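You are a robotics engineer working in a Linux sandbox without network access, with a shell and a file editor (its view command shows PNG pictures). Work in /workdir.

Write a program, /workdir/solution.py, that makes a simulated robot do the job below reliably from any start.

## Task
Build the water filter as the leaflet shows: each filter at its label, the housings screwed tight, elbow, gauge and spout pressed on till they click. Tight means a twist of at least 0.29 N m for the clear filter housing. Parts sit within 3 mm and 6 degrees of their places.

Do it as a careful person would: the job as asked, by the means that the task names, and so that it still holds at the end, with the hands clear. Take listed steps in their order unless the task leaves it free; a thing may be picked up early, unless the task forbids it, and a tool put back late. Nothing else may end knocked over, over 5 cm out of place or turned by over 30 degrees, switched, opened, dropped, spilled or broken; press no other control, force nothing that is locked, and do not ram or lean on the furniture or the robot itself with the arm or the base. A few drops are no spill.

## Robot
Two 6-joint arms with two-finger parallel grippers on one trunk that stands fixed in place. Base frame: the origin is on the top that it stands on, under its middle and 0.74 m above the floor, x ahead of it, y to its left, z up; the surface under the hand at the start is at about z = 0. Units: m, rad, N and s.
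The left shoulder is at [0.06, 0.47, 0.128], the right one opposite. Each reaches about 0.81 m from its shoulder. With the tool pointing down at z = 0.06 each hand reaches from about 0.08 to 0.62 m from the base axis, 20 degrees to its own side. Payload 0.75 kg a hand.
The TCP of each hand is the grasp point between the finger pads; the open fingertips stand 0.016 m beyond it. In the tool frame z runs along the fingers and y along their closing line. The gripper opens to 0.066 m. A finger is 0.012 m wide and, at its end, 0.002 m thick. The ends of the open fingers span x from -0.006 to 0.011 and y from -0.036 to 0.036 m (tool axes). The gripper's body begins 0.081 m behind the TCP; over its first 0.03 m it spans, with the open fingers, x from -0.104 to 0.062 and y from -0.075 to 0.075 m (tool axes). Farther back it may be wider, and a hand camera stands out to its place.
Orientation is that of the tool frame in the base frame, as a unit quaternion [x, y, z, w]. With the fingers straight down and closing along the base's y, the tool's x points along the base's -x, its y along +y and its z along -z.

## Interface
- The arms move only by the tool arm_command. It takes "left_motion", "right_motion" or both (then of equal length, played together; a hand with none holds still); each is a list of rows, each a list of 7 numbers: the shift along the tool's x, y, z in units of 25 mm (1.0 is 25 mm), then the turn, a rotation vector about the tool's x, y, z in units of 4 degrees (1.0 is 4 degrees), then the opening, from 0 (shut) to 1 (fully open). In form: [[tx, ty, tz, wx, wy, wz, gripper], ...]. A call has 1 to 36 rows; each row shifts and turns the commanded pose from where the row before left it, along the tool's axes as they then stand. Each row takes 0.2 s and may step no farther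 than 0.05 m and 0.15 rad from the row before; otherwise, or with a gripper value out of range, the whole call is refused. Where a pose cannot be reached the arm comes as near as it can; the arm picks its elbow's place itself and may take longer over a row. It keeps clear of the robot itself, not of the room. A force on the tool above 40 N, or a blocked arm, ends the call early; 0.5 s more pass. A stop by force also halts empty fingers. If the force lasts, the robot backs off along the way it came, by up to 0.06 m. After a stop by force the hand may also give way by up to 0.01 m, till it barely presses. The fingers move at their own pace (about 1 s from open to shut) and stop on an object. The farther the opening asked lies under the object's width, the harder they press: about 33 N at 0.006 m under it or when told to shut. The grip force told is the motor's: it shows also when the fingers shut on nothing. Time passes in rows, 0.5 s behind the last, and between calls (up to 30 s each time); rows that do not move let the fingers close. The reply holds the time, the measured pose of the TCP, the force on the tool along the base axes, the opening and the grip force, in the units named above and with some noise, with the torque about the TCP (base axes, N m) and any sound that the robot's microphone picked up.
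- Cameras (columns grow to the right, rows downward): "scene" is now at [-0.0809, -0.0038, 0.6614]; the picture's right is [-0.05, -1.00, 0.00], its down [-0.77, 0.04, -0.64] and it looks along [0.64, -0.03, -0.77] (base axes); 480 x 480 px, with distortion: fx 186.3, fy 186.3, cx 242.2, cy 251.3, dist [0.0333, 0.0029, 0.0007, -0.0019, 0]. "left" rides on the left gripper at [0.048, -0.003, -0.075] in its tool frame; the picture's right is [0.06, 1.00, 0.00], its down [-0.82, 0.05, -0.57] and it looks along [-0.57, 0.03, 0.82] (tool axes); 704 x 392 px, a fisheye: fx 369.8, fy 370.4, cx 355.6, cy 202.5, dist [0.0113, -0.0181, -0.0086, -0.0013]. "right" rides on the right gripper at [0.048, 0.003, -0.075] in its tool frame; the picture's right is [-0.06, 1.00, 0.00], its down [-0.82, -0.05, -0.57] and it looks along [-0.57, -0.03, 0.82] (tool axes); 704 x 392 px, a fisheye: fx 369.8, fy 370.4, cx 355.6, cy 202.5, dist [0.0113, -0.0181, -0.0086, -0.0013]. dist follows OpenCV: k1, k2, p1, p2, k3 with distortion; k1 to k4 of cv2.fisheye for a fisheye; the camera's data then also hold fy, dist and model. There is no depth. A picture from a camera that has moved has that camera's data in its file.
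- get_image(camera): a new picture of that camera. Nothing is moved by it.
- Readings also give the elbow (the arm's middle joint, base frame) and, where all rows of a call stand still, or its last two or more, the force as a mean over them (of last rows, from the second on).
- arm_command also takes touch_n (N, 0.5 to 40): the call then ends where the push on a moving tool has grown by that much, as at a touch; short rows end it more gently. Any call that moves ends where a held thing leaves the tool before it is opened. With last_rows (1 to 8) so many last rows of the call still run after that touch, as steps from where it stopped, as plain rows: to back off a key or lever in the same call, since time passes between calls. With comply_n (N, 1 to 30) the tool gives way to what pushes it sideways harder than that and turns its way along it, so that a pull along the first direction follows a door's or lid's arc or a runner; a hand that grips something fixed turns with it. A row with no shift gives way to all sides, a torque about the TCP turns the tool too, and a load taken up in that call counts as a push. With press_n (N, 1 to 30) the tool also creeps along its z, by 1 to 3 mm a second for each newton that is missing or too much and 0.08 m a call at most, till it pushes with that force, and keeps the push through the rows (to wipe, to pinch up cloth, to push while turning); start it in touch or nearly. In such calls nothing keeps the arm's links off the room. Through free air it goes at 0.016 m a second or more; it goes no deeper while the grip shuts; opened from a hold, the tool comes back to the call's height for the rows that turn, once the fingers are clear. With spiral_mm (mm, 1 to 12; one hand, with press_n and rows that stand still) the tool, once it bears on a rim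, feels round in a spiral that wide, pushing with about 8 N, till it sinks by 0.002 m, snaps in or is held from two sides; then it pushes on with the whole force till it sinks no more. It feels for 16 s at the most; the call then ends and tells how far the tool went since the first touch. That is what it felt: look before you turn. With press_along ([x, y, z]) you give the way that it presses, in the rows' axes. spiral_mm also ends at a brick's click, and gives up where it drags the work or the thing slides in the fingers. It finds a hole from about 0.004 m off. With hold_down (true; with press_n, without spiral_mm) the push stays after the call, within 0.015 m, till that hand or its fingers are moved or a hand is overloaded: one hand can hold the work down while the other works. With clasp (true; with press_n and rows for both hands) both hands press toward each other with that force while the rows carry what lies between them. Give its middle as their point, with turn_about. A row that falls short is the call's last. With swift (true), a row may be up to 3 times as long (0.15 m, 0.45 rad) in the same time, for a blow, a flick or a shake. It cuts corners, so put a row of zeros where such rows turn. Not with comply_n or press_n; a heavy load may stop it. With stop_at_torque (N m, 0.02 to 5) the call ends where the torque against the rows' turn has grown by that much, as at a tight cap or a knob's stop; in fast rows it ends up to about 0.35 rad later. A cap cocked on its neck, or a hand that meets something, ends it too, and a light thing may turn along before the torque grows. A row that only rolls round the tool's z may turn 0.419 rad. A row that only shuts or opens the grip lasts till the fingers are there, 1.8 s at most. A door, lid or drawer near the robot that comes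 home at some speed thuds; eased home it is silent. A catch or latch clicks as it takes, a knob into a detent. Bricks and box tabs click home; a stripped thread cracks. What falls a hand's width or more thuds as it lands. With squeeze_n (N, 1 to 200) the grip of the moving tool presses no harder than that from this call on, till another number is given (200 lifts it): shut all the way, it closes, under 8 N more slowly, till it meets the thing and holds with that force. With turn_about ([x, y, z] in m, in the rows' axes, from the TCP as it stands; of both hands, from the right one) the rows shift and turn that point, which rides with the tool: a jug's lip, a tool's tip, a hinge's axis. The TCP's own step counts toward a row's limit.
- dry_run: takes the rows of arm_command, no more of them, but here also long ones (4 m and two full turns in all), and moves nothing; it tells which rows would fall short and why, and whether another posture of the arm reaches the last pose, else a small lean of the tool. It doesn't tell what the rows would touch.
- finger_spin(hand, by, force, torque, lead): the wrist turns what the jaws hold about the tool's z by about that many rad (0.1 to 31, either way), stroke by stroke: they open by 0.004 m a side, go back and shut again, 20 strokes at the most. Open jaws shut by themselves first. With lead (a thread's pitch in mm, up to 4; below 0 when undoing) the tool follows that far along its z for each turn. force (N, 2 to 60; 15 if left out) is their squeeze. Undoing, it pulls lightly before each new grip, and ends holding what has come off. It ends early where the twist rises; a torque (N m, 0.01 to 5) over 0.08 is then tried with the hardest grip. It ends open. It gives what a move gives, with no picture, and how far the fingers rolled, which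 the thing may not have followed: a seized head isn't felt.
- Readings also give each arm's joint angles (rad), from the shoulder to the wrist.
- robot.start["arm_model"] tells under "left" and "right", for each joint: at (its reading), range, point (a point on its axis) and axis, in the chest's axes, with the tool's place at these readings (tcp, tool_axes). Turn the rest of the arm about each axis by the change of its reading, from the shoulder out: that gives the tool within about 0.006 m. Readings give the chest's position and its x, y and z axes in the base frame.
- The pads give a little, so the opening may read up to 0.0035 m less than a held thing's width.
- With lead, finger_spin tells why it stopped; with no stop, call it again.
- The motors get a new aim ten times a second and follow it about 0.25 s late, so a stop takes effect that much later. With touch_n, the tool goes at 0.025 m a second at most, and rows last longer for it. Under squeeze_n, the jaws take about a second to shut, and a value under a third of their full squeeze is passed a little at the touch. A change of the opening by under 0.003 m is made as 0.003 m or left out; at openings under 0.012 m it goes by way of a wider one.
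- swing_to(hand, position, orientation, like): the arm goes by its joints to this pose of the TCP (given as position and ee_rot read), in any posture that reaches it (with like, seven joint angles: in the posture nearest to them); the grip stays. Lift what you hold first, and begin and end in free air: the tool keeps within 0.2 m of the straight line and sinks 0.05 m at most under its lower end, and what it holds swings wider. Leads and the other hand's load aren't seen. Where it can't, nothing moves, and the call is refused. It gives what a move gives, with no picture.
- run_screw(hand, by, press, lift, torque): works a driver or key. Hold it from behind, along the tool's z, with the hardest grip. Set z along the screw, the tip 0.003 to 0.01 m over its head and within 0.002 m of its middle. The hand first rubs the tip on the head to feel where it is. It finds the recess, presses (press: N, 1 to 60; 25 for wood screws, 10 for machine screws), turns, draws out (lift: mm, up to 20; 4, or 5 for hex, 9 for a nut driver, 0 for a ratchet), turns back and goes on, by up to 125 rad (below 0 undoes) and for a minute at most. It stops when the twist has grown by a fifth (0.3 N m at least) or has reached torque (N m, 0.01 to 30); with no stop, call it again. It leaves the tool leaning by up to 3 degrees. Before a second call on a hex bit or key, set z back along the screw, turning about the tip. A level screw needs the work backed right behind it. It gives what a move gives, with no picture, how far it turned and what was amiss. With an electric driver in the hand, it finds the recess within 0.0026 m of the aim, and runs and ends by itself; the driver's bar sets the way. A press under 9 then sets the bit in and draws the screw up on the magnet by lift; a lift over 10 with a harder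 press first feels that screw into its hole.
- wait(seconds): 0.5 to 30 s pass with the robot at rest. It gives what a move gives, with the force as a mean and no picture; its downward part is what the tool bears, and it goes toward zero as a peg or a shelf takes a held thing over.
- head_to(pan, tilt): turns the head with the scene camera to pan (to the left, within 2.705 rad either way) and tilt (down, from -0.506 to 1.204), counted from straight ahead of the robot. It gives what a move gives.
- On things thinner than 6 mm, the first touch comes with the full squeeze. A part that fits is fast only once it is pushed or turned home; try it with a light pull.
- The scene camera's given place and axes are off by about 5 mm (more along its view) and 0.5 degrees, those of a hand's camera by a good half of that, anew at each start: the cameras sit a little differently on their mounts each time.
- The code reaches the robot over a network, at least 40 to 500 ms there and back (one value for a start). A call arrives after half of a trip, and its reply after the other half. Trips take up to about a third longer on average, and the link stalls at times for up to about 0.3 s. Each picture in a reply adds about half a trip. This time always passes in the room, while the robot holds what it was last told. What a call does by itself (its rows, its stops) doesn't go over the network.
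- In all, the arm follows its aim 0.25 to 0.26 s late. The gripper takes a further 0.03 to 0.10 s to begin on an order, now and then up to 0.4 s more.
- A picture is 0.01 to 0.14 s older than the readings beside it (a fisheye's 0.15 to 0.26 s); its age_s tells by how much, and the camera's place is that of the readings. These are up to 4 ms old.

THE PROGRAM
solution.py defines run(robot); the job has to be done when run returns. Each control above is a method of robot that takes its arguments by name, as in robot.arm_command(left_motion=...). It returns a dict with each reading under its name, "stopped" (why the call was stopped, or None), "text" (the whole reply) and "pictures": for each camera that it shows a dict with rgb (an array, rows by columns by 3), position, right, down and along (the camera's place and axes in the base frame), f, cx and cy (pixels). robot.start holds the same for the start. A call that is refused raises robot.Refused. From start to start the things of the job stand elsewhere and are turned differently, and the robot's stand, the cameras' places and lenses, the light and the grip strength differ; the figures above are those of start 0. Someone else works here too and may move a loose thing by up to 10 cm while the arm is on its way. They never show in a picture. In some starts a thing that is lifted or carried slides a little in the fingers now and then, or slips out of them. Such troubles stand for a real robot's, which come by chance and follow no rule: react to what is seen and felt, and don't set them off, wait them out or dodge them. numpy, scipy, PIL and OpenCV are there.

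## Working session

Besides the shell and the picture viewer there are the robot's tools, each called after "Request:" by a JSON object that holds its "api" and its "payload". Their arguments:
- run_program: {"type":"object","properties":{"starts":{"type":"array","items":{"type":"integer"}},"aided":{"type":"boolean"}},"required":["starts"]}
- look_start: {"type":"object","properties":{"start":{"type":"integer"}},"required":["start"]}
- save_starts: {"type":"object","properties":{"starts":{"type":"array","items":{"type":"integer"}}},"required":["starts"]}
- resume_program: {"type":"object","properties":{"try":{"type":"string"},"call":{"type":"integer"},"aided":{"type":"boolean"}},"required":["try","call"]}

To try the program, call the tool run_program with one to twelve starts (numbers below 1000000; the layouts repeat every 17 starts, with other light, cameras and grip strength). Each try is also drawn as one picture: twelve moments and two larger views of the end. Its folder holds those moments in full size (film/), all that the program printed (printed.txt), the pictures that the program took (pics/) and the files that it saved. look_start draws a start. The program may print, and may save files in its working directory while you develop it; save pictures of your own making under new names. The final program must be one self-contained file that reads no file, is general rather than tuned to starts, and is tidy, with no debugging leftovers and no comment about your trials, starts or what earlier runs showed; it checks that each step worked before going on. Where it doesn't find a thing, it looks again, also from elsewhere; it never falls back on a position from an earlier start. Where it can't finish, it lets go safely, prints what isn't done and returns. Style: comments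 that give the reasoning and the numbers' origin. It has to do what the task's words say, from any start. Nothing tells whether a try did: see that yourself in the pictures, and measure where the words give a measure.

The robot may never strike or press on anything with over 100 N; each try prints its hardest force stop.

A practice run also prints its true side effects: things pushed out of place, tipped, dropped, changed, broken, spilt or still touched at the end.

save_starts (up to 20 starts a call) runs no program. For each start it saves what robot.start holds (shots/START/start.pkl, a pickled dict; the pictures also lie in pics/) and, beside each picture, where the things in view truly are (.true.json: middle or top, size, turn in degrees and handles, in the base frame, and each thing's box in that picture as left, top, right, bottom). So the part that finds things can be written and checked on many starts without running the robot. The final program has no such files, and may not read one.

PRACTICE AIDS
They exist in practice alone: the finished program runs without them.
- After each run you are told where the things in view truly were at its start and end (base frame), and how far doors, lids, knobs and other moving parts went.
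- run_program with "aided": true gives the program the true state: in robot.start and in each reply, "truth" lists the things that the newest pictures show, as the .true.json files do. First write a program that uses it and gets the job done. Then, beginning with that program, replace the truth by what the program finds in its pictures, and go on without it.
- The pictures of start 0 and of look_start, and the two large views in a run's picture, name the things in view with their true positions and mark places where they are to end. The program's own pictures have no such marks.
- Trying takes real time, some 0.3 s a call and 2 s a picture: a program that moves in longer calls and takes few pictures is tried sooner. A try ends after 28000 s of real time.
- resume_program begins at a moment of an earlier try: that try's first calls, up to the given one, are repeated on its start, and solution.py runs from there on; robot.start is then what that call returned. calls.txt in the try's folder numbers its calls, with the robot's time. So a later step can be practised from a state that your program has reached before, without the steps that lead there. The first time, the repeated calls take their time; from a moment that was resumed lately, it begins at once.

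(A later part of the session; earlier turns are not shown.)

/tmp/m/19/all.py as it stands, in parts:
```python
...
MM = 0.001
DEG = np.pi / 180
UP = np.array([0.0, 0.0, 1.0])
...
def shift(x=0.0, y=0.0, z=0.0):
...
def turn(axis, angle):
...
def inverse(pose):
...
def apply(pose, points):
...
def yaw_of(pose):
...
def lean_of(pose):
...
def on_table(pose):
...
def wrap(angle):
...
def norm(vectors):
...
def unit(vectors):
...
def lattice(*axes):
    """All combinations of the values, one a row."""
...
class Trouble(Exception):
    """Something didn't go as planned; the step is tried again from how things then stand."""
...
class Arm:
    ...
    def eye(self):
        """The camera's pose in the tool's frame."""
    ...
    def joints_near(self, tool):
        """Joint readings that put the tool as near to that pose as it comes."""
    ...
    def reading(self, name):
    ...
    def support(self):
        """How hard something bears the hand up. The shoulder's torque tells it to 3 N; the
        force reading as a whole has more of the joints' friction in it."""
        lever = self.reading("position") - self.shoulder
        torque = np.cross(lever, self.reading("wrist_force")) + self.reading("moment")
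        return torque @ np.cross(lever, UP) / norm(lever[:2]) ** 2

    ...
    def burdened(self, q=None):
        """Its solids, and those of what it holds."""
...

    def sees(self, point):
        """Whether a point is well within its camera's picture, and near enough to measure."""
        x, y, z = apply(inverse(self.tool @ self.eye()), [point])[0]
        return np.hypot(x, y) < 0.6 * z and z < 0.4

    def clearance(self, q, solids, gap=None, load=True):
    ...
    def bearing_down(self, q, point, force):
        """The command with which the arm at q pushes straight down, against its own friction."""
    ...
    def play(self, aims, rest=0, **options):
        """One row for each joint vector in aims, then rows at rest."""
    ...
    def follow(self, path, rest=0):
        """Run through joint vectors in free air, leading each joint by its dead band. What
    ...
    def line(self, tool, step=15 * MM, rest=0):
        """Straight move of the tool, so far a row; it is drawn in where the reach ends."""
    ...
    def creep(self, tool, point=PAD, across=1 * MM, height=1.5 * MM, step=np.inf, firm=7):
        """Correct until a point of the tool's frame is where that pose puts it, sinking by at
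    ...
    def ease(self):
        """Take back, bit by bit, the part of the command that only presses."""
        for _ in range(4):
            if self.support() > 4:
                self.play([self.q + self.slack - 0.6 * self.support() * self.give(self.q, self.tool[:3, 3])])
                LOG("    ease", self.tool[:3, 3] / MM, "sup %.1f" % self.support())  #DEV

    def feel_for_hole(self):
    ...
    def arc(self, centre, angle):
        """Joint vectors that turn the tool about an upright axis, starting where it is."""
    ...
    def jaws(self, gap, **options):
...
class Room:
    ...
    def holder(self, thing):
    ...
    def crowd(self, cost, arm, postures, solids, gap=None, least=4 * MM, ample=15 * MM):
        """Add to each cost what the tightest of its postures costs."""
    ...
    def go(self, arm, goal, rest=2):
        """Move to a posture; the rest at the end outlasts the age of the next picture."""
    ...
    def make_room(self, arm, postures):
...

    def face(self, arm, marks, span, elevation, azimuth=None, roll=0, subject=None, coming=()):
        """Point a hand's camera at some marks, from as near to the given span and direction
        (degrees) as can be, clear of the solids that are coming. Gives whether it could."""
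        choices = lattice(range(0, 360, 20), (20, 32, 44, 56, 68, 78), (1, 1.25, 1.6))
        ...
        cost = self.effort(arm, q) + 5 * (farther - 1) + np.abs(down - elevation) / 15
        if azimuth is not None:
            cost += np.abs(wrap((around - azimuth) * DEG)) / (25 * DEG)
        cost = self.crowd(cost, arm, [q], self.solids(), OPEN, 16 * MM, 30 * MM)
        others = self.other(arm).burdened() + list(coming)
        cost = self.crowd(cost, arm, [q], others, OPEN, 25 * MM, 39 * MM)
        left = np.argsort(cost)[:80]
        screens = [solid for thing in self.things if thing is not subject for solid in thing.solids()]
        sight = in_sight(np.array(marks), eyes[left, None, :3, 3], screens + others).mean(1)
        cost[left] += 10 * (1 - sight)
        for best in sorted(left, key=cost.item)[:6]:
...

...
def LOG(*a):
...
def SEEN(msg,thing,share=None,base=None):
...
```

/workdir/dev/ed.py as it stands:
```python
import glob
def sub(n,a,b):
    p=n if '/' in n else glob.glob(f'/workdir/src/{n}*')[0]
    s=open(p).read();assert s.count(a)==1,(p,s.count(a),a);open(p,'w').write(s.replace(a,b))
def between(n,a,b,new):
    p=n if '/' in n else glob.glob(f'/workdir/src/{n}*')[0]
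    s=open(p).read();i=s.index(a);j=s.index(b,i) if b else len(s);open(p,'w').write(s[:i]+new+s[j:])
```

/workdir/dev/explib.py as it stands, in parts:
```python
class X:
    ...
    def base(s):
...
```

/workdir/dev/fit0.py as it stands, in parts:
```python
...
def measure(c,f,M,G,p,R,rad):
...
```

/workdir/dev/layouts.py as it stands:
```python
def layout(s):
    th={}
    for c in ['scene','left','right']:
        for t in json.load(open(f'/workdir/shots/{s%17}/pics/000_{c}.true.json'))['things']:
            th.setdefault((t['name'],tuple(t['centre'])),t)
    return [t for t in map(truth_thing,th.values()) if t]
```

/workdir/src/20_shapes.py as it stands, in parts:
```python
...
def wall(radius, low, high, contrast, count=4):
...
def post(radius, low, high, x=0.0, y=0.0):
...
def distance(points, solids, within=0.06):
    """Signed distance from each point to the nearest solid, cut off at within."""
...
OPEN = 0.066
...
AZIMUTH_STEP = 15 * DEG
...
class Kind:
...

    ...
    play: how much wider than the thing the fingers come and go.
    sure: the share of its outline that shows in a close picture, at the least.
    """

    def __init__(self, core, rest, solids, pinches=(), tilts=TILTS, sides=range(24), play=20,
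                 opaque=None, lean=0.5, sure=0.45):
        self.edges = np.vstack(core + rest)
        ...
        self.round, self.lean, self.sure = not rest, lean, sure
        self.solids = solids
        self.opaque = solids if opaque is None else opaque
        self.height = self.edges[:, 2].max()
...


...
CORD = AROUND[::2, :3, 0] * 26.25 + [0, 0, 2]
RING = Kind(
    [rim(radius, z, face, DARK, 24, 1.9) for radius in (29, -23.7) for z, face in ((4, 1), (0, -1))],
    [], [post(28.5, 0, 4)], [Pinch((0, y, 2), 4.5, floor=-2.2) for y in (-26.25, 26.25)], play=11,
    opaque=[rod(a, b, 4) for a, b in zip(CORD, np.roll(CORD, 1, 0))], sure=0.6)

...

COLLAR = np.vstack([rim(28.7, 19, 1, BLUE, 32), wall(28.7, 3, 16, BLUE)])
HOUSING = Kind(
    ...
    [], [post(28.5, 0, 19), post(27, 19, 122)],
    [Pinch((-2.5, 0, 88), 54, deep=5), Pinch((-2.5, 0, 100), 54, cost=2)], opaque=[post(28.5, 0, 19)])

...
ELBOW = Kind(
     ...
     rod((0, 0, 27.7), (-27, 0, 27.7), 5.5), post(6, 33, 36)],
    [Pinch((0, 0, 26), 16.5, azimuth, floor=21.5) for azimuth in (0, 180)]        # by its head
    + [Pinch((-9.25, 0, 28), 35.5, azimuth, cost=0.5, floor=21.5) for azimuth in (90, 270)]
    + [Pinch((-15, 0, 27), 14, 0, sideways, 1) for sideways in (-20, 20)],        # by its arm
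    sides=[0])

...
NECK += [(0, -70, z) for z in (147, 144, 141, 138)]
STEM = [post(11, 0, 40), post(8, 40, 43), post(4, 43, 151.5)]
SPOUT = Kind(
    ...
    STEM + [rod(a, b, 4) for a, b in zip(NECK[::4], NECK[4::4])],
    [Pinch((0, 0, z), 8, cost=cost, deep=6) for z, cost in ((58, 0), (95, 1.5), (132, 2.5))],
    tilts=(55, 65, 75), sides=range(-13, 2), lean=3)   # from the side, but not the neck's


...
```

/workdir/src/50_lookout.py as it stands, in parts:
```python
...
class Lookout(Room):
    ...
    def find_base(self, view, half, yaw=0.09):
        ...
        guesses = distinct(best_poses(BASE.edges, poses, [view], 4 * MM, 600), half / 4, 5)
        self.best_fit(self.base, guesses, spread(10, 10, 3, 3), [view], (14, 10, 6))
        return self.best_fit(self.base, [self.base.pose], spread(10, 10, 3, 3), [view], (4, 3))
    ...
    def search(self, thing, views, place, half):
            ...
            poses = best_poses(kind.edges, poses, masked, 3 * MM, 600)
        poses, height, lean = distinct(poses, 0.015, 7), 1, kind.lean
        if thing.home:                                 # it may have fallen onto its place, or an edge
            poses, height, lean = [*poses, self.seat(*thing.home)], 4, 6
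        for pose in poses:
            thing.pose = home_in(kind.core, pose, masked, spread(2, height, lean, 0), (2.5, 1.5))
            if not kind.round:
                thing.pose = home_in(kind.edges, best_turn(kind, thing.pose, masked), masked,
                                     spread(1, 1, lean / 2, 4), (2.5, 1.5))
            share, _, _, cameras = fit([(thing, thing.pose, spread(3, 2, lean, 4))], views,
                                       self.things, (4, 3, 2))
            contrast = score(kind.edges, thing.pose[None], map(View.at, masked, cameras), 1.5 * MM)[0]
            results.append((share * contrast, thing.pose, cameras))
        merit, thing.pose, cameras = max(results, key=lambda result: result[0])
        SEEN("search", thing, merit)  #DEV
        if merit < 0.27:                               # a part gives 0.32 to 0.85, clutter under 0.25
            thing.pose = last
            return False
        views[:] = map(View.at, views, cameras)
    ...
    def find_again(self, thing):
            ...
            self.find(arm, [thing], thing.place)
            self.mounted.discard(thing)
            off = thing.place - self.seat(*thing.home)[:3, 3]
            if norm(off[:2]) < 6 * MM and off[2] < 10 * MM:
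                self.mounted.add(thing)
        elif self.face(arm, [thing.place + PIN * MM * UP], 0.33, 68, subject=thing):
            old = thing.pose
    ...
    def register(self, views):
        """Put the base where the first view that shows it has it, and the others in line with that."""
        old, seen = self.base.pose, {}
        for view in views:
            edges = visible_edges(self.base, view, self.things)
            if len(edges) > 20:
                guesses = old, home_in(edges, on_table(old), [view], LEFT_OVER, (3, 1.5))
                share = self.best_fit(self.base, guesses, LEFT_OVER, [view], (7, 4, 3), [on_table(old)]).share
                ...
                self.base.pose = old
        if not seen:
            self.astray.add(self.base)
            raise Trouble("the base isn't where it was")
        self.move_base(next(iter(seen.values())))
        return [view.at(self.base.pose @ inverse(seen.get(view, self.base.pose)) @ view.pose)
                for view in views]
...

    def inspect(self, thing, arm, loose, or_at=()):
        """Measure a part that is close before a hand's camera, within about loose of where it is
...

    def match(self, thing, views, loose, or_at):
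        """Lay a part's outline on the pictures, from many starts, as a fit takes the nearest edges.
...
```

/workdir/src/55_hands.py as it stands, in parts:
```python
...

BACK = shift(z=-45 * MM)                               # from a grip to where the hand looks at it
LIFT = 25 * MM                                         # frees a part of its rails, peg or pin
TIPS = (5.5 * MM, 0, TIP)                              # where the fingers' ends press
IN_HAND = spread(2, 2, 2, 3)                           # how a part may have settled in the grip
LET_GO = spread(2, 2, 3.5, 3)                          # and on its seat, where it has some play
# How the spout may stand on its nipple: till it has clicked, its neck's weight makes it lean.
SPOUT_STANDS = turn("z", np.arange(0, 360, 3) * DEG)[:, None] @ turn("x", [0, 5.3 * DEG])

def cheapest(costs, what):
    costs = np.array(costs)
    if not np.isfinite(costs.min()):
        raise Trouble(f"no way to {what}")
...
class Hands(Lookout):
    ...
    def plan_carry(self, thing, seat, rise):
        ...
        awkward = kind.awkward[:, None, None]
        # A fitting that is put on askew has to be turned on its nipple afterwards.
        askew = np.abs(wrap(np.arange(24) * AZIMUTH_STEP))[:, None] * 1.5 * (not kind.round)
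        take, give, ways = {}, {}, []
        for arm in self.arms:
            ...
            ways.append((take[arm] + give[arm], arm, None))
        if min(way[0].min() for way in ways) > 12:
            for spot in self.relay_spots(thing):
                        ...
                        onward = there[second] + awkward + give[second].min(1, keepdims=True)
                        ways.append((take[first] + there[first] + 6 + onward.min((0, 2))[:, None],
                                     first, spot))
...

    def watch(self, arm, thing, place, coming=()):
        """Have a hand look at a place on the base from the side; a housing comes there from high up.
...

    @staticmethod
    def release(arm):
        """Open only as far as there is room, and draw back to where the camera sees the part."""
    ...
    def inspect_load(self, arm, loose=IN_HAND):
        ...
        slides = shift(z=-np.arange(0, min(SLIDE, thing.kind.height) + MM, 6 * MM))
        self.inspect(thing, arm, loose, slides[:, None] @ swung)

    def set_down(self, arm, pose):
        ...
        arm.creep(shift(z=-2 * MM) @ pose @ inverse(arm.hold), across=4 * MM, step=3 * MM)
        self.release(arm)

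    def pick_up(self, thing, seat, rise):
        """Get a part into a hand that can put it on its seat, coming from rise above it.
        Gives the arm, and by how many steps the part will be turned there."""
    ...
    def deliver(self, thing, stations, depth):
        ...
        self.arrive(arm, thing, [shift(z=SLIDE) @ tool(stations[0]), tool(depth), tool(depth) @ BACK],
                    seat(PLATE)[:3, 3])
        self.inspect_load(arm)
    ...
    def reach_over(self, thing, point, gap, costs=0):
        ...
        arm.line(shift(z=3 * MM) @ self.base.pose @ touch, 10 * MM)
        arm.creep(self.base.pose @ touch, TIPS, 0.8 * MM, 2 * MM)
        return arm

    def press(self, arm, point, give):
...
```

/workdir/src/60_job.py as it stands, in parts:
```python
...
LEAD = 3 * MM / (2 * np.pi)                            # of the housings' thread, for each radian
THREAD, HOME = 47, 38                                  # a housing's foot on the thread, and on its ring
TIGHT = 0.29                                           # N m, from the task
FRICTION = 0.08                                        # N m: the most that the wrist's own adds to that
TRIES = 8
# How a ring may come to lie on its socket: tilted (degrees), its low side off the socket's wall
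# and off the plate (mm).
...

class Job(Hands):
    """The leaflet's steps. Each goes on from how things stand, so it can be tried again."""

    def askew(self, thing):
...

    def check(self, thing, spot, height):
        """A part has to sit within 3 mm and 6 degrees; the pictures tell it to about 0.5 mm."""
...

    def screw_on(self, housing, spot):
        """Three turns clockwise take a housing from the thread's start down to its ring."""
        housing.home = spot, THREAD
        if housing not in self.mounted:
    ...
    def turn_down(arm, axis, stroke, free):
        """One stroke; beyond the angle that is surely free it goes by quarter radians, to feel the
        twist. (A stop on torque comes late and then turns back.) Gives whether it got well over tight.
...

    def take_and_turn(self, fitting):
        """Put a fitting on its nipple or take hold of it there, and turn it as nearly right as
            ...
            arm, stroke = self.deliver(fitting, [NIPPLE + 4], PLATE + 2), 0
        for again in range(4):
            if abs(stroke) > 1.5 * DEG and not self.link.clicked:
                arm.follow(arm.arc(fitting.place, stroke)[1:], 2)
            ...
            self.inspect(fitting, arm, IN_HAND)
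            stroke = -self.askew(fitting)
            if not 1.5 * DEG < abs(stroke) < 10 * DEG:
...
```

```bash
cd /workdir && cp -r src /tmp/src_021pre && cat > /tmp/e1.py <<'E'
exec(open('/workdir/dev/ed.py').read())
# ---- shapes
sub('20','''    sure: the share of its outline that shows in a close picture, at the least.
    """
''','''    sure: the share of its outline that shows in a close picture, at the least.
    rests: the poses in which it may come to rest on its seat.
    """
''')
sub('20','opaque=None, lean=0.5, sure=0.45):','opaque=None, lean=0.5, sure=0.45, rests=np.eye(4)):')
sub('20','''        self.solids = solids
        self.opaque''','''        self.solids, self.rests = solids, np.reshape(rests, (-1, 4, 4))
        self.opaque''')
sub('20','''RING = Kind(
''','''# On its socket a ring may stick tilted (degrees), its low side off the wall and off the plate (mm).
STUCK = [shift((26 + out) * MM, 0, up * MM) @ turn("y", tilt * DEG) @ shift(-26 * MM)
         for tilt, out, up in lattice(range(0, 29, 7), range(0, 13, 4), range(0, 19, 6)) if tilt + up < 29]
RING = Kind(
''')
sub('20','''np.roll(CORD, 1, 0))], sure=0.6)''','''np.roll(CORD, 1, 0))], sure=0.6,
    rests=AROUND[:, None] @ STUCK @ inverse(AROUND)[:, None])''')
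sub('20','''COLLAR = np.vstack''','''THREAD, HOME = 47, 38                                  # a housing's foot on the thread, and on its ring
COLLAR = np.vstack''')
sub('20','''54, cost=2)], opaque=[post(28.5, 0, 19)])''','''54, cost=2)], opaque=[post(28.5, 0, 19)],
    rests=shift(z=np.linspace(0, THREAD - HOME, 3) * MM))''')
sub('20','''    [Pinch((0, 0, 26), 16.5, azimuth, floor=21.5) for azimuth in (0, 180)]        # by its head
    + [Pinch((-9.25, 0, 28), 35.5, azimuth, cost=0.5, floor=21.5) for azimuth in (90, 270)]
    + [Pinch((-15, 0, 27), 14, 0, sideways, 1) for sideways in (-20, 20)],        # by its arm
    sides=[0])''','''    [Pinch((0, 0, 26), 16.5, azimuth, floor=23) for azimuth in (0, 180)]          # by its head
    + [Pinch((-9.25, 0, 28), 35.5, azimuth, cost=0.5, floor=21.5) for azimuth in (90, 270)]
    + [Pinch((-15, 0, 27), 14, 0, sideways, 3) for sideways in (-20, 20)],        # by its arm
    tilts=TILTS[:-1], sides=[0])''')
sub('20','''    [Pinch((0, 0, z), 8, cost=cost, deep=6) for z, cost in ((58, 0), (95, 1.5), (132, 2.5))],
    tilts=(55, 65, 75), sides=range(-13, 2), lean=3)   # from the side, but not the neck's
''','''    [Pinch((0, 0, z), 8, cost=cost) for z, cost in ((55, 0), (95, 1.5), (132, 2.5))],
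    tilts=(55, 65, 75), sides=range(-13, 2),           # from the side, but not the neck's
    lean=3, sure=0.42, rests=turn("z", np.arange(0, 360, 3) * DEG)[:, None] @ turn("x", [0, DROOP]))
''')
sub('20','''STEM = [post''','''DROOP = 5.3 * DEG                                      # till it has clicked, it leans toward its neck
STEM = [post''')
# ---- arm
sub('30','''        """How hard something bears the hand up. The shoulder's torque tells it to 3 N; the
        force reading as a whole has more of the joints' friction in it."""''','''        """How hard something bears the hand up. The shoulder's torque tells it to 3 N; the force
        reading as a whole has more of the joints' friction in it, as a shorter lever would."""''')
sub('30','''np.cross(lever, UP) / norm(lever[:2]) ** 2''','''unit(np.cross(lever, UP)) / max(norm(lever[:2]), 0.45)''')
sub('30','''    def sees(self, point):
        """Whether a point is well within its camera's picture, and near enough to measure."""
        x, y, z = apply(inverse(self.tool @ self.eye()), [point])[0]
        return np.hypot(x, y) < 0.6 * z and z < 0.4
''','''    def sees(self, thing, place):
        """Whether a part on the base is well within its camera's picture, and near enough to measure."""
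        ends = lattice(*place[:2, None], PLATE * MM + np.array([0, thing.kind.height]))
        x, y, z = apply(inverse(self.tool @ self.eye()), ends).T
        return ((np.hypot(x, y) < 0.6 * z) & (z < 0.42)).any()
''')
# ---- room
sub('40','''    def face(self, arm, marks, span, elevation, azimuth=None, roll=0, subject=None, coming=()):
        """Point a hand's camera at some marks, from as near to the given span and direction
        (degrees) as can be, clear of the solids that are coming. Gives whether it could."""''','''    def face(self, arm, marks, span, elevation, azimuths=range(360), roll=0, subject=None, coming=()):
        """Point a hand's camera at some marks, from as near to the given span and directions (degrees)
        as can be, clear of the other arm in its coming postures. Gives whether it could."""''')
sub('40','''        if azimuth is not None:
            cost += np.abs(wrap((around - azimuth) * DEG)) / (25 * DEG)
''','''        cost += np.abs(wrap((around[:, None] - azimuths) * DEG)).min(1) / (25 * DEG)
''')
sub('40','''        others = self.other(arm).burdened() + list(coming)
        cost = self.crowd(cost, arm, [q], others, OPEN, 25 * MM, 39 * MM)
        left = np.argsort(cost)[:80]
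        screens = [solid for thing in self.things if thing is not subject for solid in thing.solids()]
        sight = in_sight(np.array(marks), eyes[left, None, :3, 3], screens + others).mean(1)
''','''        other = self.other(arm)
        cost = self.crowd(cost, arm, [q], sum(map(other.burdened, coming), other.burdened()), OPEN, 25 * MM, 39 * MM)
        left = np.argsort(cost)[:80]
        screens = [solid for thing in self.things if thing is not subject for solid in thing.solids()]
        screens += [solid for posture in list(coming) or [other.q] for solid in other.solids(posture)]
        sight = in_sight(np.array(marks), eyes[left, None, :3, 3], screens).mean(1)
''')
# ---- lookout
sub('50','''        self.best_fit(self.base, guesses, spread(10, 10, 3, 3), [view], (14, 10, 6))''','''        self.best_fit(self.base, [self.base.pose, *guesses], spread(10, 10, 3, 3), [view], (14, 10, 6))''')
between('50','''        poses, height, lean = distinct(poses, 0.015, 7), 1, kind.lean''','''        merit, thing.pose, cameras = max(results''','''        poses, height, lean = distinct(poses, 0.015, 7), 1, kind.lean
        if thing.home:                                 # it may have fallen onto its seat, or an edge
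            poses, height, lean = [*poses, *best_poses(kind.edges, self.rests(thing), masked, 3 * MM, 3)], 4, 6
        for pose in poses:
            thing.pose = home_in(kind.core, pose, masked, spread(2, height, lean, 0), (2.5, 1.5))
            if not kind.round:
                thing.pose = home_in(kind.edges, best_turn(kind, thing.pose, masked), masked,
                                     spread(1, 1, lean / 2, 4), (2.5, 1.5))
            share, _, _, cameras = fit([(thing, thing.pose, spread(3, 2, lean, 4))], views,
                                       self.things, (4, 3, 2))
            contrast = score(kind.edges, thing.pose[None], map(View.at, masked, cameras), 1.5 * MM)[0]
            if thing.home and self.on_seat(thing):     # light parts hardly stand out from the base
                contrast = max(contrast, share - 0.15)
            elif kind is not RING and lean_of(thing.pose) > 7 * DEG:
                contrast /= 2                          # it would hardly stand like that
            results.append((share * contrast, thing.pose, cameras))
''')
sub('50','''            self.mounted.discard(thing)
            off = thing.place - self.seat(*thing.home)[:3, 3]
            if norm(off[:2]) < 6 * MM and off[2] < 10 * MM:
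                self.mounted.add(thing)
''','''            self.mounted.discard(thing)
            if self.on_seat(thing):
                self.mounted.add(thing)
''')
sub('50','''        old, seen = self.base.pose, {}
''','''        old, seen, expected = self.base.pose, {}, 0
''')
sub('50','''            if len(edges) > 20:
''','''            expected += len(edges)
            if len(edges) > 20:
''')
sub('50','''        if not seen:
            self.astray.add(self.base)
            raise Trouble("the base isn't where it was")
        self.move_base(next(iter(seen.values())))
''','''        if not seen and expected > 50:
            self.astray.add(self.base)
            raise Trouble("the base isn't where it was")
        self.move_base(next(iter(seen.values()), old))
''')
between('50','''    def inspect(self''','''    def match(self''','''    def over_base(self, thing):
        return distance(np.r_[thing.place[:2], PLATE * MM], self.base.solids()) < 5 * MM

    def on_seat(self, thing):
        """Roughly; a ring need only lie round its pin."""
        off = (thing.place - self.seat(*thing.home)[:3, 3]) / (2.3 if thing.kind is RING else 1)
        return norm(off[:2]) < 6 * MM and off[2] < 12 * MM

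    def rests(self, thing):
        return self.seat(*thing.home) @ thing.kind.rests

    def inspect(self, thing, arm, loose, or_at):
        """Measure a part that is close before a hand's camera, within about loose of where it is
        thought to be, or of one of these other poses. Over the base, that is measured along with
        it, so that the arms' errors drop out; there the other camera helps, if it looks that way.
        Gives whether the part was made out."""
        views, over_base, first = [self.look(arm)], self.over_base(thing), thing.pose
        if over_base:
            if self.other(arm).sees(thing, thing.place):
                views.append(self.look(self.other(arm)))
            views = self.register(views)
        share, prior = self.match(thing, views, loose, np.reshape(or_at, (-1, 4, 4)))
        if over_base and share > 0.3:
            old = self.base.pose
            share, _, _, cameras = fit([(thing, prior, loose), (self.base, on_table(old), LEFT_OVER)],
                                       views, self.things, (5, 3), LEFT_OVER)
            found, base, self.base.pose = thing.pose, self.base.pose, old
            self.move_base(base)
            thing.pose = found
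            if thing.kind is SPOUT and not self.neck_shows(thing, map(View.at, views, cameras)):
                share = 0
        SEEN("   inspect %d" % len(views), thing, share, self.base)  #DEV
        if share < thing.kind.sure:
            thing.pose = first
        elif arm.held is thing:
            arm.hold = inverse(arm.tool) @ thing.pose
        return share >= thing.kind.sure

    def neck_shows(self, spout, views):
        """Only its neck tells the spout's turn and height. Of its 54 samples, 32 or more lie on edges
        where it is in sight, and up to 20 where it is laid over clutter."""
        count = 0
        for view in views:
            edges = visible_edges(spout, view, self.things)
            edges = edges[edges[:, 1] < -5 * MM]
            if len(edges):
                *_, offset, found = find_edges(edges, spout.pose, view, 3)
                count += (found & (np.abs(offset) < 1.2)).sum()
        LOG("    neck", count)  #DEV
        return count > 25

''')
# ---- hands
sub('55','shift(z=-45 * MM) ','shift(z=-55 * MM) ')
between('55','# How the spout may stand','\n\ndef cheapest','')
sub('55','''        # A fitting that is put on askew has to be turned on its nipple afterwards.
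        askew = np.abs(wrap(np.arange(24) * AZIMUTH_STEP))[:, None] * 1.5 * (not kind.round)
''','''        # A fitting that is put on askew has to be turned afterwards, and the elbow is hard to get at.
        askew = np.abs(wrap(np.arange(24) * AZIMUTH_STEP))[:, None] * 1.5 * (not kind.round)
        askew += (askew > 0) * (8 if kind is ELBOW else 2)
''')
sub('55','for way in ways) > 12:','for way in ways) > RELAY + 1.5:')
sub('55','there[first] + 6 + onward','there[first] + RELAY + onward')
sub('55','''IN_HAND = spread''','''RELAY = 6                                              # the cost of changing the grip on the way
IN_HAND = spread''')
between('55','    def watch(self','    @staticmethod\n    def release','''    def watch(self, arm, thing, pose, coming):
        """Have a hand look from the side at where a part comes on the base; a housing comes there
        from high up. The spout is seen from higher, and across its neck."""
        heights = [SOCKET + 4] + [195] * (thing.kind is HOUSING)
        marks = np.r_[pose[:2, 3], 0] + lattice([-15, 15], [-15, 15], heights) * MM
        stand = 0.25 if thing.kind is HOUSING else 0.19, 32
        if thing.kind is SPOUT:
            marks = np.vstack([marks, apply(pose, np.array(NECK[::2]) * MM)])
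            stand = 0.24, 44, yaw_of(pose) / DEG + np.array([-25, 0, 25, 155, 180, 205])
        self.face(arm, marks, *stand, subject=thing, coming=coming)

    def examine(self, thing, arm, loose, or_at=()):
        """Inspect a part. If it isn't made out over the base, the other hand looks from elsewhere."""
        other = self.other(arm)
        if thing in self.mounted and not arm.held:
            or_at = self.rests(thing)
        for again in range(3 if self.over_base(thing) and not other.held else 1):
            if again:
                other.shunned.append(other.q)
                self.watch(other, thing, thing.pose, [arm.q, arm.joints_near(arm.tool @ BACK)])
            if self.inspect(thing, arm, loose, or_at):
                return
        self.astray.add(thing)
        raise Trouble(f"the {thing.name} isn't where it should be")

    def arrive(self, arm, thing, tools, pose=None):
        """Go to the first of the poses that the hand is to take. The other hand keeps clear of
        them all; given the part's pose on the base, it watches there."""
        postures, other = arm.joints_near(np.array(tools)), self.other(arm)
        if pose is not None:
            self.watch(other, thing, pose, postures)
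        if other.held is not thing:
            self.make_room(arm, postures)
        self.go(arm, postures[0])
        if pose is not None and not other.sees(thing, pose[:3, 3]):
            self.watch(other, thing, pose, postures)

    def come_to(self, arm, thing, tools):
        """Stop short of the first of these poses, and look at the part."""
        mounted = thing in self.mounted
        self.arrive(arm, thing, [*tools @ BACK, *tools], thing.pose if mounted else None)
        self.examine(thing, arm, LET_GO if mounted else spread(3, 2, thing.kind.lean, 4))

    def grasp(self, arm, thing, grip, stroke=0.0):
        """Take hold of a part, with room to turn it by stroke."""
        kind, (index, side) = thing.kind, grip
        on_part = AROUND[side] @ kind.grips[index]
        turns = turn("z", np.linspace(0, stroke, int(np.ceil(abs(stroke) / 0.6)) + 1))
        self.come_to(arm, thing, thing.pose @ turns @ on_part)
        tool = thing.pose @ on_part
        if kind.gaps[index] < OPEN:
            arm.jaws(kind.gaps[index])
        if kind is HOUSING:                            # the fingers pass its top by 6 mm a side
            arm.creep(tool @ BACK, across=2 * MM, height=5 * MM)
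        arm.line(shift(z=2 * MM) @ tool @ shift(z=-28 * MM))
        arm.line(shift(z=2 * MM) @ tool, 7 * MM)
        if arm.creep(tool) > (6 if kind is RING else 3) * MM:     # by a ring, a finger may meet a rail
            raise Trouble(f"the fingers met something on their way to the {thing.name}")
        gap = arm.jaws(0, squeeze_n=200)
        LOG("  gripped gap %.1f" % (gap / MM), arm.reading("gripper_force"), arm.reading("wrist_force"))  #DEV
        if abs(gap - kind.widths[index]) > 3 * MM:
            raise Trouble(f"the fingers didn't close on the {thing.name}")
        giver = self.holder(thing)
        arm.held, arm.hold, arm.grip = thing, inverse(arm.tool) @ thing.pose, grip
        if giver:
            self.release(giver)
        elif kind is SPOUT:                            # while it leans, it jams on its peg or nipple
            arm.line(shift(z=thing.place[2]) @ on_table(thing.pose) @ inverse(arm.hold), 2 * MM)

''')
sub('55','''        self.inspect(thing, arm, loose, slides[:, None] @ swung)''','''        self.examine(thing, arm, loose, slides[:, None] @ swung)''')
sub('55','''                    seat(PLATE)[:3, 3])''','''                    seat(stations[0], steps))''')
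# ---- job
between('60','THREAD, HOME = 47','TIGHT = ','')
between('60','# How a ring may come','\n\nclass Job','')
between('60','    def check(self','    def screw_on','''    def sits(self, thing):
        """A part has to sit within 3 mm and 6 degrees; the pictures tell it to about 0.5 mm."""
        pose = inverse(self.seat(*thing.home)) @ thing.pose
        LOG("  check", thing.name, pose[:3, 3] / MM, "lean %.1f" % (lean_of(pose) / DEG))  #DEV
        return max(norm(pose[:2, 3]), pose[2, 3]) < 2.5 * MM and lean_of(pose) < 5 * DEG

    def let_go(self, arm, thing):
        """Leave a part on its seat, and see how it has come to rest."""
        self.release(arm)
        droop = DROOP * (thing.kind is SPOUT and not self.link.clicked)
        thing.pose = self.seat(*thing.home) @ turn("z", self.askew(thing)) @ turn("x", droop)
        self.examine(thing, arm, LET_GO)
        if not self.on_seat(thing):
            self.mounted.discard(thing)

    def seat_ring(self, ring, spot):
        """The finger inside the ring can't pass the socket, so the ring is let go just over it."""
        ring.home = spot, PLATE
        for _ in range(5):
            if ring in self.mounted:
                self.let_go(self.push_ring(ring, spot), ring)
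            else:
                self.let_go(self.deliver(ring, [PIN + 4, SOCKET + 5], SOCKET + 5), ring)
            if self.sits(ring):
                return
        raise Trouble("the ring doesn't lie flat round its socket")

    def push_ring(self, ring, spot):
        """A ring that sticks has its high side on the socket's top. The fingers come down astride the
        pin, sweep it off that by opening, and then push it down the socket's wall. Gives the arm."""
        across_slope = np.abs(AROUND[:, :3, 0] @ self.on_base(ring)[:3, 2])
        arm, over = self.reach_over(ring, (*spot, PIN + 3), 17 * MM, 15 * across_slope)
        for height, gap in ((SOCKET + 0.5, 45), (SOCKET + 7, 50.5)):
            arm.creep(shift(z=(height - PIN - 3) * MM) @ over, TIPS, 0.8 * MM, 1 * MM, step=12 * MM)
            arm.jaws(gap * MM)
        arm.creep(shift(z=(PLATE - PIN) * MM) @ over, TIPS, 2 * MM, step=6 * MM, firm=14)
        arm.line(shift(z=20 * MM) @ arm.tool, 7 * MM)
        return arm

    def seat_filter(self, thing, spot):
        thing.home = spot, SOCKET
        if thing not in self.mounted or not self.sits(thing):
            self.mounted.discard(thing)
            self.let_go(self.deliver(thing, [PIN + 4], SOCKET), thing)
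        if not self.sits(thing):
            raise Trouble("the filter doesn't sit on its pin")

''')
sub('60','housing.home = spot, THREAD','housing.home = spot, HOME')
sub('60','''        self.release(arm)
        housing.pose = self.seat(spot, HOME)
        self.inspect(housing, arm, spread(1, 3, 1, 1), [self.seat(*housing.home)])
        if not (self.check(housing, spot, HOME) and tight):''','''        self.let_go(arm, housing)
        if not (self.sits(housing) and tight):''')
between('60','''        """One stroke; beyond''','    def take_and_turn','''        """One stroke; beyond the angle that is surely free it goes by steps, to feel the twist, and by
        finer ones as that grows. (A stop on torque comes late and then turns back.) The squeeze is so
        light that the fingers slip before the thread is harmed. Gives whether it got well over tight."""
        path = arm.arc(axis, stroke)
        angles = np.linspace(0, -stroke, len(path))
        turned, twist, squeeze = 0.0, 0.0, 14
        arm.jaws(0, squeeze_n=squeeze)
        while turned < -stroke and twist < TIGHT + 2 * FRICTION:
            goal = min(max(free, turned + (0.2 if twist < 2 * FRICTION else 0.07)), -stroke)
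            ticks = [*angles[(angles > turned) & (angles < goal)], goal]
            piece = np.transpose([np.interp(ticks, angles, joint) for joint in path.T])
            arm.play([arm.bearing_down(q, axis, 5) for q in piece], 2, squeeze_n=squeeze)
            turned, twist = goal, arm.twist()
            LOG("    twist %.2f" % twist, len(piece), squeeze, arm.reading("wrist_force"), arm.reading("moment") * 100, arm.reading("gripper_force"))  #DEV
            squeeze = min(squeeze + 4 * bool(twist > 2 * FRICTION), 26)
        arm.play([arm.q])
        return twist >= TIGHT + 2 * FRICTION

    def press_on(self, fitting, spot):
        """A fitting turns on its nipple until it has clicked, and not after. So it is pressed in
        the grip that has turned it right; if that slips, the shut fingers press on its top."""
        fitting.home = spot, PLATE
        for _ in range(8):
            arm = self.take_and_turn(fitting)
            if abs(self.askew(fitting)) < 3 * DEG:
                self.press(arm, fitting.place, (16 if fitting.kind is SPOUT else 5) * MM)
            self.let_go(arm, fitting)
            if not self.link.clicked and fitting.kind is not SPOUT and abs(self.askew(fitting)) < 3.5 * DEG:
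                arm, _ = self.reach_over(fitting, (*spot, PLATE + fitting.kind.height / MM + 4), 0)
                self.press(arm, fitting.place, 12 * MM)
                self.let_go(arm, fitting)
            if self.link.clicked and abs(self.askew(fitting)) < 4.5 * DEG:
                return
        raise Trouble(f"the {fitting.name} didn't click on straight")

''')
between('60','''        for again in range(4):
            if abs(stroke) > 1.5''','''            stroke = -self.askew''','''        for _ in range(4):
            if abs(stroke) > 1.5 * DEG and not self.link.clicked:
                arm.follow(arm.arc(fitting.place, stroke)[1:], 2)
            self.examine(fitting, arm, IN_HAND)
''')
sub('55','''        arm.creep(self.base.pose @ touch, TIPS, 0.8 * MM, 2 * MM)
        return arm
''','''        arm.creep(self.base.pose @ touch, TIPS, 0.8 * MM, 2 * MM)
        return arm, self.base.pose @ touch
''')
E
python3 /tmp/e1.py && cat dev/mock.py dev/m.py
```

```text
"""A crude stand-in for the robot: kinematics, dead bands, supports, a ray caster.  exec'd after the solution."""
import json,sys,os
exec(open('/workdir/dev/layouts.py').read())
WHITE,BLUEC,BLACK,ORANGE,GREY=(215,212,208),(40,90,170),(25,25,28),(200,110,40),(115,118,128)
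def upright(pose): return shift(*pose[:3, 3]) @ turn("z", yaw_of(pose))
def looks(t):
    k=t.kind
    if k is BASE:
        o=[(box((-199,199),(-66,42),(8,33.3)),WHITE)]+[(post(r,30,z,x,y),c) for x,y in SOCKETS for r,z,c in((23.2,51.4,BLUEC),(6,68,(20,50,110)))]+[(post(5,30,47.4,x,y),BLUEC) for x,y in NIPPLES]
        for (x,y),c in zip(LABELS,(WHITE,BLACK,ORANGE)): o+=[(box((x-7.3,x+7.3),(y-7.3,y+7.3),(33,34)),BLACK),(box((x-6,x+6),(y-6,y+6),(33,34.05)),c)]
        return o+[(box((-196,196),(-63,39),(7.4,33.95)),WHITE)]
    if k is RING:
        P=[(26.25*np.cos(a),26.25*np.sin(a),2) for a in np.linspace(0,2*np.pi,25)]
        return [(rod(np.array(a)*1.05-np.array(b)*.05,b,2.5),BLACK) for a,b in zip(P,P[1:])]
    if k is FILTER: return [(post(18.5,0,99),{'sediment':WHITE,'carbon':BLACK,'resin':ORANGE}[t.name]),(post(19,96,99.8),WHITE),(post(19,0,4),WHITE),(post(7,95,99.85),BLACK)]
    if k is HOUSING: return [(post(28.7,0,19),BLUEC),(post(27.2,19,120),None)]
    if k is ELBOW: return [(post(11.1,0,19),WHITE),(post(8.3,18,33.5),WHITE),(post(6.1,18,36),WHITE),(rod((0,0,27.7),(-23.5,0,27.7),7),WHITE),(rod((0,0,27.7),(-27.5,0,27.7),5.5),BLUEC)]
    if k is GAUGE: return [(post(11,0,24),(150,130,60)),(post(20,23,35.4),(50,50,55)),(post(18.2,24,35.5),WHITE),(post(2,24,36.1),BLACK),(box((0,15),(-.5,.5),(35,36),DIAL[0]),(200,30,30))]+[(box((14,17),(-.4,.4),(35,35.6),d),BLACK) for d in DIAL]
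    if k is SPOUT: return [(post(11,0,19),(150,150,155)),(post(11,19,39),(170,170,175)),(post(8,38,42),(190,190,195)),(post(4,40,151),(170,170,175))]+[(rod(a,b,4),(170,170,175)) for a,b in zip(NECK[::2],NECK[2::2])]
    if k is LEAFLET: return [(box((0,2),(-210,210),(2,293),shift(-0.097)@turn('y',25.5*DEG)),WHITE)]
    hx,hy=140,110 if k is LEFT_TRAY else 100
    return [(s,GREY) for s in k.solids]+[(box((-hx,hx),(-hy,hy),(0,4)),GREY)]
class Mock:
    class Refused(Exception): pass
    def __init__(s,st,events=()):
        s.start=pickle.load(open(f'/workdir/shots/{st%17}/start.pkl','rb'));s.rng=np.random.default_rng(st);s.T=layout(st);s.t=0;s.events=list(events)
        s.base=[t for t in s.T if t.kind is BASE][0];s.A={};s.rays={};s.heard=[];s.worst=(1,'');s.npic=0;s.cpu=_time.process_time();s.own=0
        for t in s.T: t.screw=0;t.snapped=False;t.pushed=False;t.torque=0
        for h in('left','right'):
            l=Link(s);a=s.A[h]=Arm(l,h);a.errors=s.rng.normal(size=18)*LIKELY_ERRORS*0.8;a.j=a.q;a.cmd=a.chain(a.j+a.sag(a.j))[-1];a.g=OPEN;a.F=0;a.M=0;a.squeeze=33;a.f=0
        s.start['truth']=s.truth()
    def truth(s): return [{'name':t.name,'pose':t.pose.copy()} for t in s.T]
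    def support(s,t,p):
        r=apply(inverse(s.base.pose),[p])[0]/MM
        if abs(r[0])<200 and -67<r[1]<43:
            ds=min(norm(r[:2]-np.array(SOCKETS)));dn=min(norm(r[:2]-np.array(NIPPLES)))
            if t.kind is RING: z=(34 if t.pushed else 44) if ds<2.5 else 52
            elif t.kind is FILTER: z=52 if ds<2.5 or r[2]<66 else 68
            elif t.kind is HOUSING: z=47-9*min(t.screw/20,1) if ds<2 or r[2]<50.5 else 52
            else: z=(34 if t.snapped else 35) if dn<0.8 or r[2]<46 else 48
            return z*MM
        for tr in s.T:
            if tr.kind in(LEFT_TRAY,RIGHT_TRAY) and (abs(apply(inverse(tr.pose),[p])[0,:2])<[0.14,0.105]).all(): return 0.012 if t.kind is RING else 0.004
        return 0
    def drop(s,t):
        t.pose=upright(t.pose);t.pose[2,3]=s.support(t,t.place)
        r=apply(inverse(s.base.pose),[t.place])[0]/MM;P=np.array(SOCKETS+NIPPLES);d=norm(r[:2]-P)
        if d.min()<5 and r[2]<{RING:50,FILTER:60,HOUSING:50}.get(t.kind,40): t.pose[:2,3]=t.fixed=apply(s.base.pose,[[*P[d.argmin()]*MM,0]])[0,:2]
    def row(s,a,row,opt):
        row=np.array(row);v=row[:6]*ROW_UNITS;a.cmd=a.cmd@from_vector(v);T0=a.tool_at(a.j)
        c=a.unchain(a.cmd@shift(*s.rng.normal(size=3)*0.0002));c=np.clip(c,a.ends[:,0]-0.02,a.ends[:,1]+0.02);sag=a.sag(c);c=c-sag
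        d=np.array([2.4e-3,-sag[1]*31/36,6.5e-3,3e-3,3.2e-3,3e-3]);a.j=np.clip(a.j,c-d,c+d);a.c=c;T=a.tool_at(a.j);a.F=0;a.M=0;stop=None
        def block(depth):
            a.F=2000*depth;d=a.bearing_down(a.j,T[:3,3],1)-a.bearing_down(a.j,T[:3,3],0)
            a.j=a.j-d*depth/(T-a.tool_at(a.j+d))[2,3]
        t=a.held
        if t:
            if t.kind is HOUSING and t.place[2]<0.05 and t.place[2]>0.03:
                t.screw-=wrap(yaw_of(T@a.hold)-yaw_of(T0@a.hold));t.screw=min(t.screw,20+a.squeeze*0.02/5)
                a.M=0.05+max(0,t.screw-20)*5;t.torque=max(t.torque,a.M)
                if a.M>0.05+opt.get('stop_at_torque',9): stop='torque'
            p=(T@a.hold)[:3,3];depth=s.support(t,p)-p[2]
            if depth>0:
                block(depth)
                if t.kind in(ELBOW,GAUGE,SPOUT) and p[2]+depth<0.036 and p[2]+depth>0.033 and a.F>15 and not t.snapped: t.snapped=True;s.heard.append('heard: snap')
            t.pose=a.tool_at(a.j)@a.hold
            if t.snapped and t.place[2]>0.044: t.snapped=False;s.heard.append('heard: pop')
            if getattr(t,'fixed',None) is not None and t.place[2]<0.0475:
                s.strain=max(s.strain,norm(apply(t.pose,[[0,0,t.kind.grips[a.f][2,3]]])[0,:2]-t.fixed));t.pose=upright(t.pose);t.pose[:2,3]=t.fixed
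            for e in s.events:
                if e[0] in('slip','slide') and e[1] in t.name and t.place[2]>0.06 and (e[0]=='slide' or norm((t.place-s.base.place)[:2])<e[2]):
                    s.events.remove(e);LOG('MOCK',e)
                    if e[0]=='slip': s.drop(t);a.held=None;stop='the held thing left the tool'
                    else: a.hold=inverse(T)@shift(z=-e[2])@T@a.hold
                    break
        else:
            tip=apply(T,lattice([-0.003,0.008],[0],[TIP]));tip=tip[tip[:,2].argmin()]
            for t in s.T:
                if norm(tip[:2]-t.place[:2])<0.012:
                    if t.kind is RING and 0.046<a.g<0.055 and t.place[2]>0.03:
                        if tip[2]<0.039: t.pushed=True;s.drop(t)
                        if tip[2]<0.038: block(0.038-tip[2])
                    if t.kind in(ELBOW,GAUGE) and a.g<0.003 and tip[2]<t.place[2]+0.036:
                        block(t.place[2]+0.036-tip[2])
                        if a.F>15 and not t.snapped: t.snapped=True;s.drop(t);s.heard.append('heard: snap')
                for e in s.events:
                    if e[0]=='move' and e[1] in t.name and norm(tip-t.place)<e[3]:
                        s.events.remove(e);LOG('MOCK',e);D=shift(*e[2])
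                        for u in s.T:
                            if u is t or t is s.base and 0.03<u.place[2] and not any(b.held is u for b in s.A.values()): u.pose=D@u.pose
                        break
        g=row[6]*OPEN;only=not v.any()
        if only and abs(g-a.g)>0.002 and not(a.held and g<a.g): s.t+=0.7
        if not only: g=np.clip(g,a.g-0.013,a.g+0.013)
        if a.held and g>a.g+0.001: s.drop(a.held);a.held=None
        if not a.held and g<a.g:
            for t in sorted(s.T,key=lambda t:t.kind is not HOUSING):
                if not hasattr(t.kind,'grips') or a.held: continue
                p=apply(inverse(t.pose)@T,[PAD])[0];y=(inverse(t.pose)@T)[:3,1]
                if not(-0.001<p[2] and apply(inverse(t.pose)@T,[[0.008,0,TIP]])[0,2]<t.kind.height-0.002): continue
                w=t.kind.widths[0];mid=np.zeros(2)
                if t.kind is RING: mid=unit(p[:2])*0.02625
                if t.kind is ELBOW and abs(y[0])>0.7: w=0.0355;mid=np.array([-0.00925,0])
                if t.kind is ELBOW and abs(y[0])<0.7 and p[0]<-0.009: w=0.014;mid=np.array([-0.015,0]);y=unit(y*[1,1,0])
                off=np.r_[p[:2]-mid,0];side=off@y;zz=(inverse(t.pose)@T)[:3,2]*[1,1,0];near=min(norm(off-side*y-zz*k*MM) for k in range(-2,14))
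                if g<w<a.g and abs(side)<(a.g-w)/2 and near<0.006:
                    LOG('MOCK gripped',t.name,'off',off/MM,'z %.1f'%(p[2]/MM))
                    if t.place[2]<0.03: t.pose=t.pose@shift(*side*y)
                    a.held=t;a.hold=inverse(T)@t.pose;a.g=w
        if not a.held: a.g=g
        o=s.A['left' if a.side=='right' else 'right'];o.link.state[o.side+'_finger_gap']=o.g
        if v.any(): s.trace.append((a.j.copy(),a.g))
        if stop: a.cmd=a.chain(a.j+a.sag(a.j))[-1]
        return stop
    def enter(s): d=_time.process_time()-s.cpu;s.t+=d+0.25;s.own+=d
    def arm_command(s,left_motion=None,right_motion=None,**opt):
        s.enter();a=s.A['left' if left_motion else 'right'];rows=left_motion or right_motion;s.heard=[];s.trace=[];stop=None;s.strain=0
        a.squeeze=min(33,opt.get('squeeze_n',a.squeeze))
        for r in rows:
            v=np.array(r[:6])*ROW_UNITS
            if not np.isfinite(r).all() or norm(v[:3])>0.05 or norm(v[3:])>(0.15 if v[:5].any() else 0.419) or not 0<=r[6]<=1 or len(rows)>36: raise s.Refused('row %s'%v)
        if 'spiral_mm' in opt:
            P=apply(s.base.pose,np.c_[SOCKETS+NIPPLES,[0]*6]*MM);d=(P-a.held.place)[:,:2];d=d[norm(d).argmin()];LOG('MOCK spiral',d/MM,opt)
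            if norm(d)<0.004:
                dz=s.support(a.held,a.held.place+[*d,0])-a.held.place[2];a.j=a.joints_near(shift(*d,dz)@a.tool_at(a.j));c=a.bearing_down(a.j,a.held.place,3);a.cmd=a.chain(c+a.sag(c))[-1]
        for r in rows:
            s.t+=0.2;stop=s.row(a,r,opt)
            if stop: break
        s.t+=0.5
        if s.strain>0.003: LOG('MOCK strain %.1f'%(s.strain/MM))
        if os.environ.get('DBG'): LOG('        cmd',(a.c-a.j)[1:3]*1000)
        if s.trace:
            o=s.A['left' if a.side=='right' else 'right'];Q=np.array([q for q,_ in s.trace]);g=s.trace[-1][1]
            for n,sol in[(t.name,t.solids()) for t in s.T if t is not a.held and t.kind is not RING]+[('furniture',FURNITURE),('other arm',o.solids(o.j))]:
                c=a.clearance(Q,sol,g,load=False).min()
                if c<0.0015: LOG('MOCK CLOSE',a.side,n,'%.1f'%(c/MM))
                s.worst=min(s.worst,(round(c,4),n))
        r={'stopped':stop,'text':'\n'.join(s.heard),'time':s.t,'pictures':{},'truth':s.truth()}
        for h,a in s.A.items():
            T=a.chain(a.j)[-1];j=np.zeros(7);j[a.real]=a.j*a.sign
            r.update({h+'_position':T[:3,3].round(4),h+'_joint angles':j.round(3),h+'_finger_gap':a.g,h+'_gripper_force':33*bool(a.held),h+'_wrist_force':[0,0,round(a.F+1,1)],h+'_moment':[0,0,a.M]})
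        s.cpu=_time.process_time();return r
    def get_image(s,camera):
        s.enter();p=dict(s.start['pictures'][camera]);H,W=p['rgb'].shape[:2];s.npic+=1
        if camera=='scene': C=camera_pose(p)@from_vector([.004,-.004,.005,.006,-.005,.004])
        else:
            a=s.A[camera];N=a.chain(a.j)[-1]@a.mount;C=a.tool_at(a.j)@a.eye()
            p.update(position=N[:3,3].round(4),right=N[:3,0].round(4),down=N[:3,1].round(4),along=N[:3,2].round(4))
        if camera not in s.rays:
            K=np.array([[p['f'],0,p['cx']],[0,p['fy'],p['cy']],[0,0,1]]);uv=np.stack(np.meshgrid(np.arange(W),np.arange(H)),-1).reshape(-1,1,2).astype(float)
            xy=(cv2.fisheye if p['model']=='fisheye' else cv2).undistortPoints(uv,K,np.array(p['dist'],float)).reshape(H,W,2)
            s.rays[camera]=np.float32(unit(np.dstack([np.clip(xy,-9,9),np.ones((H,W))])))+np.float32(1e-7),View(p,C)
        rays,V=s.rays[camera];V.pose=C;D=rays@np.float32(C[:3,:3].T)
        depth=np.where(D[...,2]<-0.05,-C[2,3]/D[...,2],9).astype(np.float32);x=C[0,3]+depth*D[...,0]
        im=(np.float32([150,100,62])*(1+0.1*np.sin(x*300)+0.06*np.sin(x*1100))[...,None]).astype(np.float32);im[(x>0.75)|(depth>5)]=(120,108,100)
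        items=[(t.pose@P,z,c) for t in s.T for (P,z),c in looks(t)]
        for h,a in s.A.items():
            a.link.state[h+'_finger_gap']=a.g
            if h!=camera: items+=[(P,z*0.85,(30,30,30)) for P,z in a.solids(a.j)]
        G=lattice(*[[-1,0,1]]*3)
        for P,z,c in sorted(items,key=lambda i:i[2] is None):
            pts=apply(P,G*z[:3])
            if ((pts-C[:3,3])@C[:3,2]).max()<0: continue
            uv=V.project(pts);m=2+0.1*np.ptp(uv,axis=0).max();(u0,v0),(u1,v1)=np.clip(uv.min(0)-m,0,[W,H]).astype(int),np.clip(uv.max(0)+m,0,[W,H]).astype(int)
            if u1<=u0 or v1<=v0: continue
            d=np.moveaxis(D[v0:v1,u0:u1]@np.float32(P[:3,:3]),-1,0)+np.float32(1e-9);o=np.float32((C[:3,3]-P[:3,3])@P[:3,:3]);z=np.float32(z)
            def slab(k): m=-o[k]/d[k];w=z[k]/abs(d[k]);return m-w,m+w
            n2,f2=slab(2)
            if z[3]:
                A=d[0]**2+d[1]**2;B=(o[0]*d[0]+o[1]*d[1])/A;E=B*B-(o[0]**2+o[1]**2-z[3]**2)/A;w=np.sqrt(np.maximum(E,0));n,f=-B-w,-B+w
            else:
                (n0,f0),(n1,f1)=slab(0),slab(1);n,f=np.maximum(n0,n1),np.minimum(f0,f1)
            near=np.maximum(n,n2);hit=(near<np.minimum(f,f2))&(near>0)&(near<depth[v0:v1,u0:u1]);sub=im[v0:v1,u0:u1]
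            if c is None: sub[hit]=sub[hit]*0.8+np.float32([150,180,200])*0.2
            else: sub[hit]=np.float32(c)*np.where(n2>n,1,0.8)[hit][:,None];depth[v0:v1,u0:u1][hit]=near[hit]
        p['rgb']=np.uint8(np.clip(cv2.GaussianBlur(im,(0,0),0.8)+s.rng.standard_normal((H,W,1),np.float32)*2,0,255));s.last=p['rgb']
        s.cpu=_time.process_time();return {'stopped':None,'text':'','pictures':{camera:p},'truth':s.truth()}
    def verdict(s):
        bad=[]
        for t in s.T:
            r=inverse(s.base.pose)@t.pose;k={'sediment':0,'carbon':1,'resin':2,'elbow':0,'gauge':1,'spout':2}.get(t.name)
            if not hasattr(t.kind,'grips'): continue
            P=np.array(SOCKETS if t.kind.round else NIPPLES);P=P if k is None else P[k:k+1]
            ok=norm(r[:2,3]/MM-P).min()<3 and abs(r[2,3]/MM-{FILTER:52,HOUSING:38}.get(t.kind,34))<1.5
            if not t.kind.round: ok&=t.snapped and abs(yaw_of(r))<4*DEG
            if t.kind is HOUSING: ok&=t.torque>0.3
            if not ok: bad.append(t.name)
        return 'BAD %s'%bad if bad else 'OK'
import sys,os,glob,ast
tail=os.environ.get('TAIL');src=''.join(open(f).read() for f in sorted(glob.glob('/workdir/src/*.py'))+['/workdir/dev/devlib.py']+([tail] if tail else [])+['/workdir/dev/mock.py'])
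for st in map(int,sys.argv[1:]):
    os.makedirs(f'/tmp/m/{st}',exist_ok=True);os.chdir(f'/tmp/m/{st}');open('all.py','w').write(src)
    g={};exec(compile(src,f'/tmp/m/{st}/all.py','exec'),g);m=g['Mock'](st,ast.literal_eval(os.environ.get('EV','[]')));t0=g['_time'].time()
    g['run'](m);print(st,m.verdict(),'sim %.0fs cpu %.0fs calls %d pics %d real %.0fs'%(m.t,m.own,len(g['_CALLS']),m.npic,g['_time'].time()-t0),m.worst,flush=True)
    from PIL import Image;Image.fromarray(m.last).save('last.png')
```

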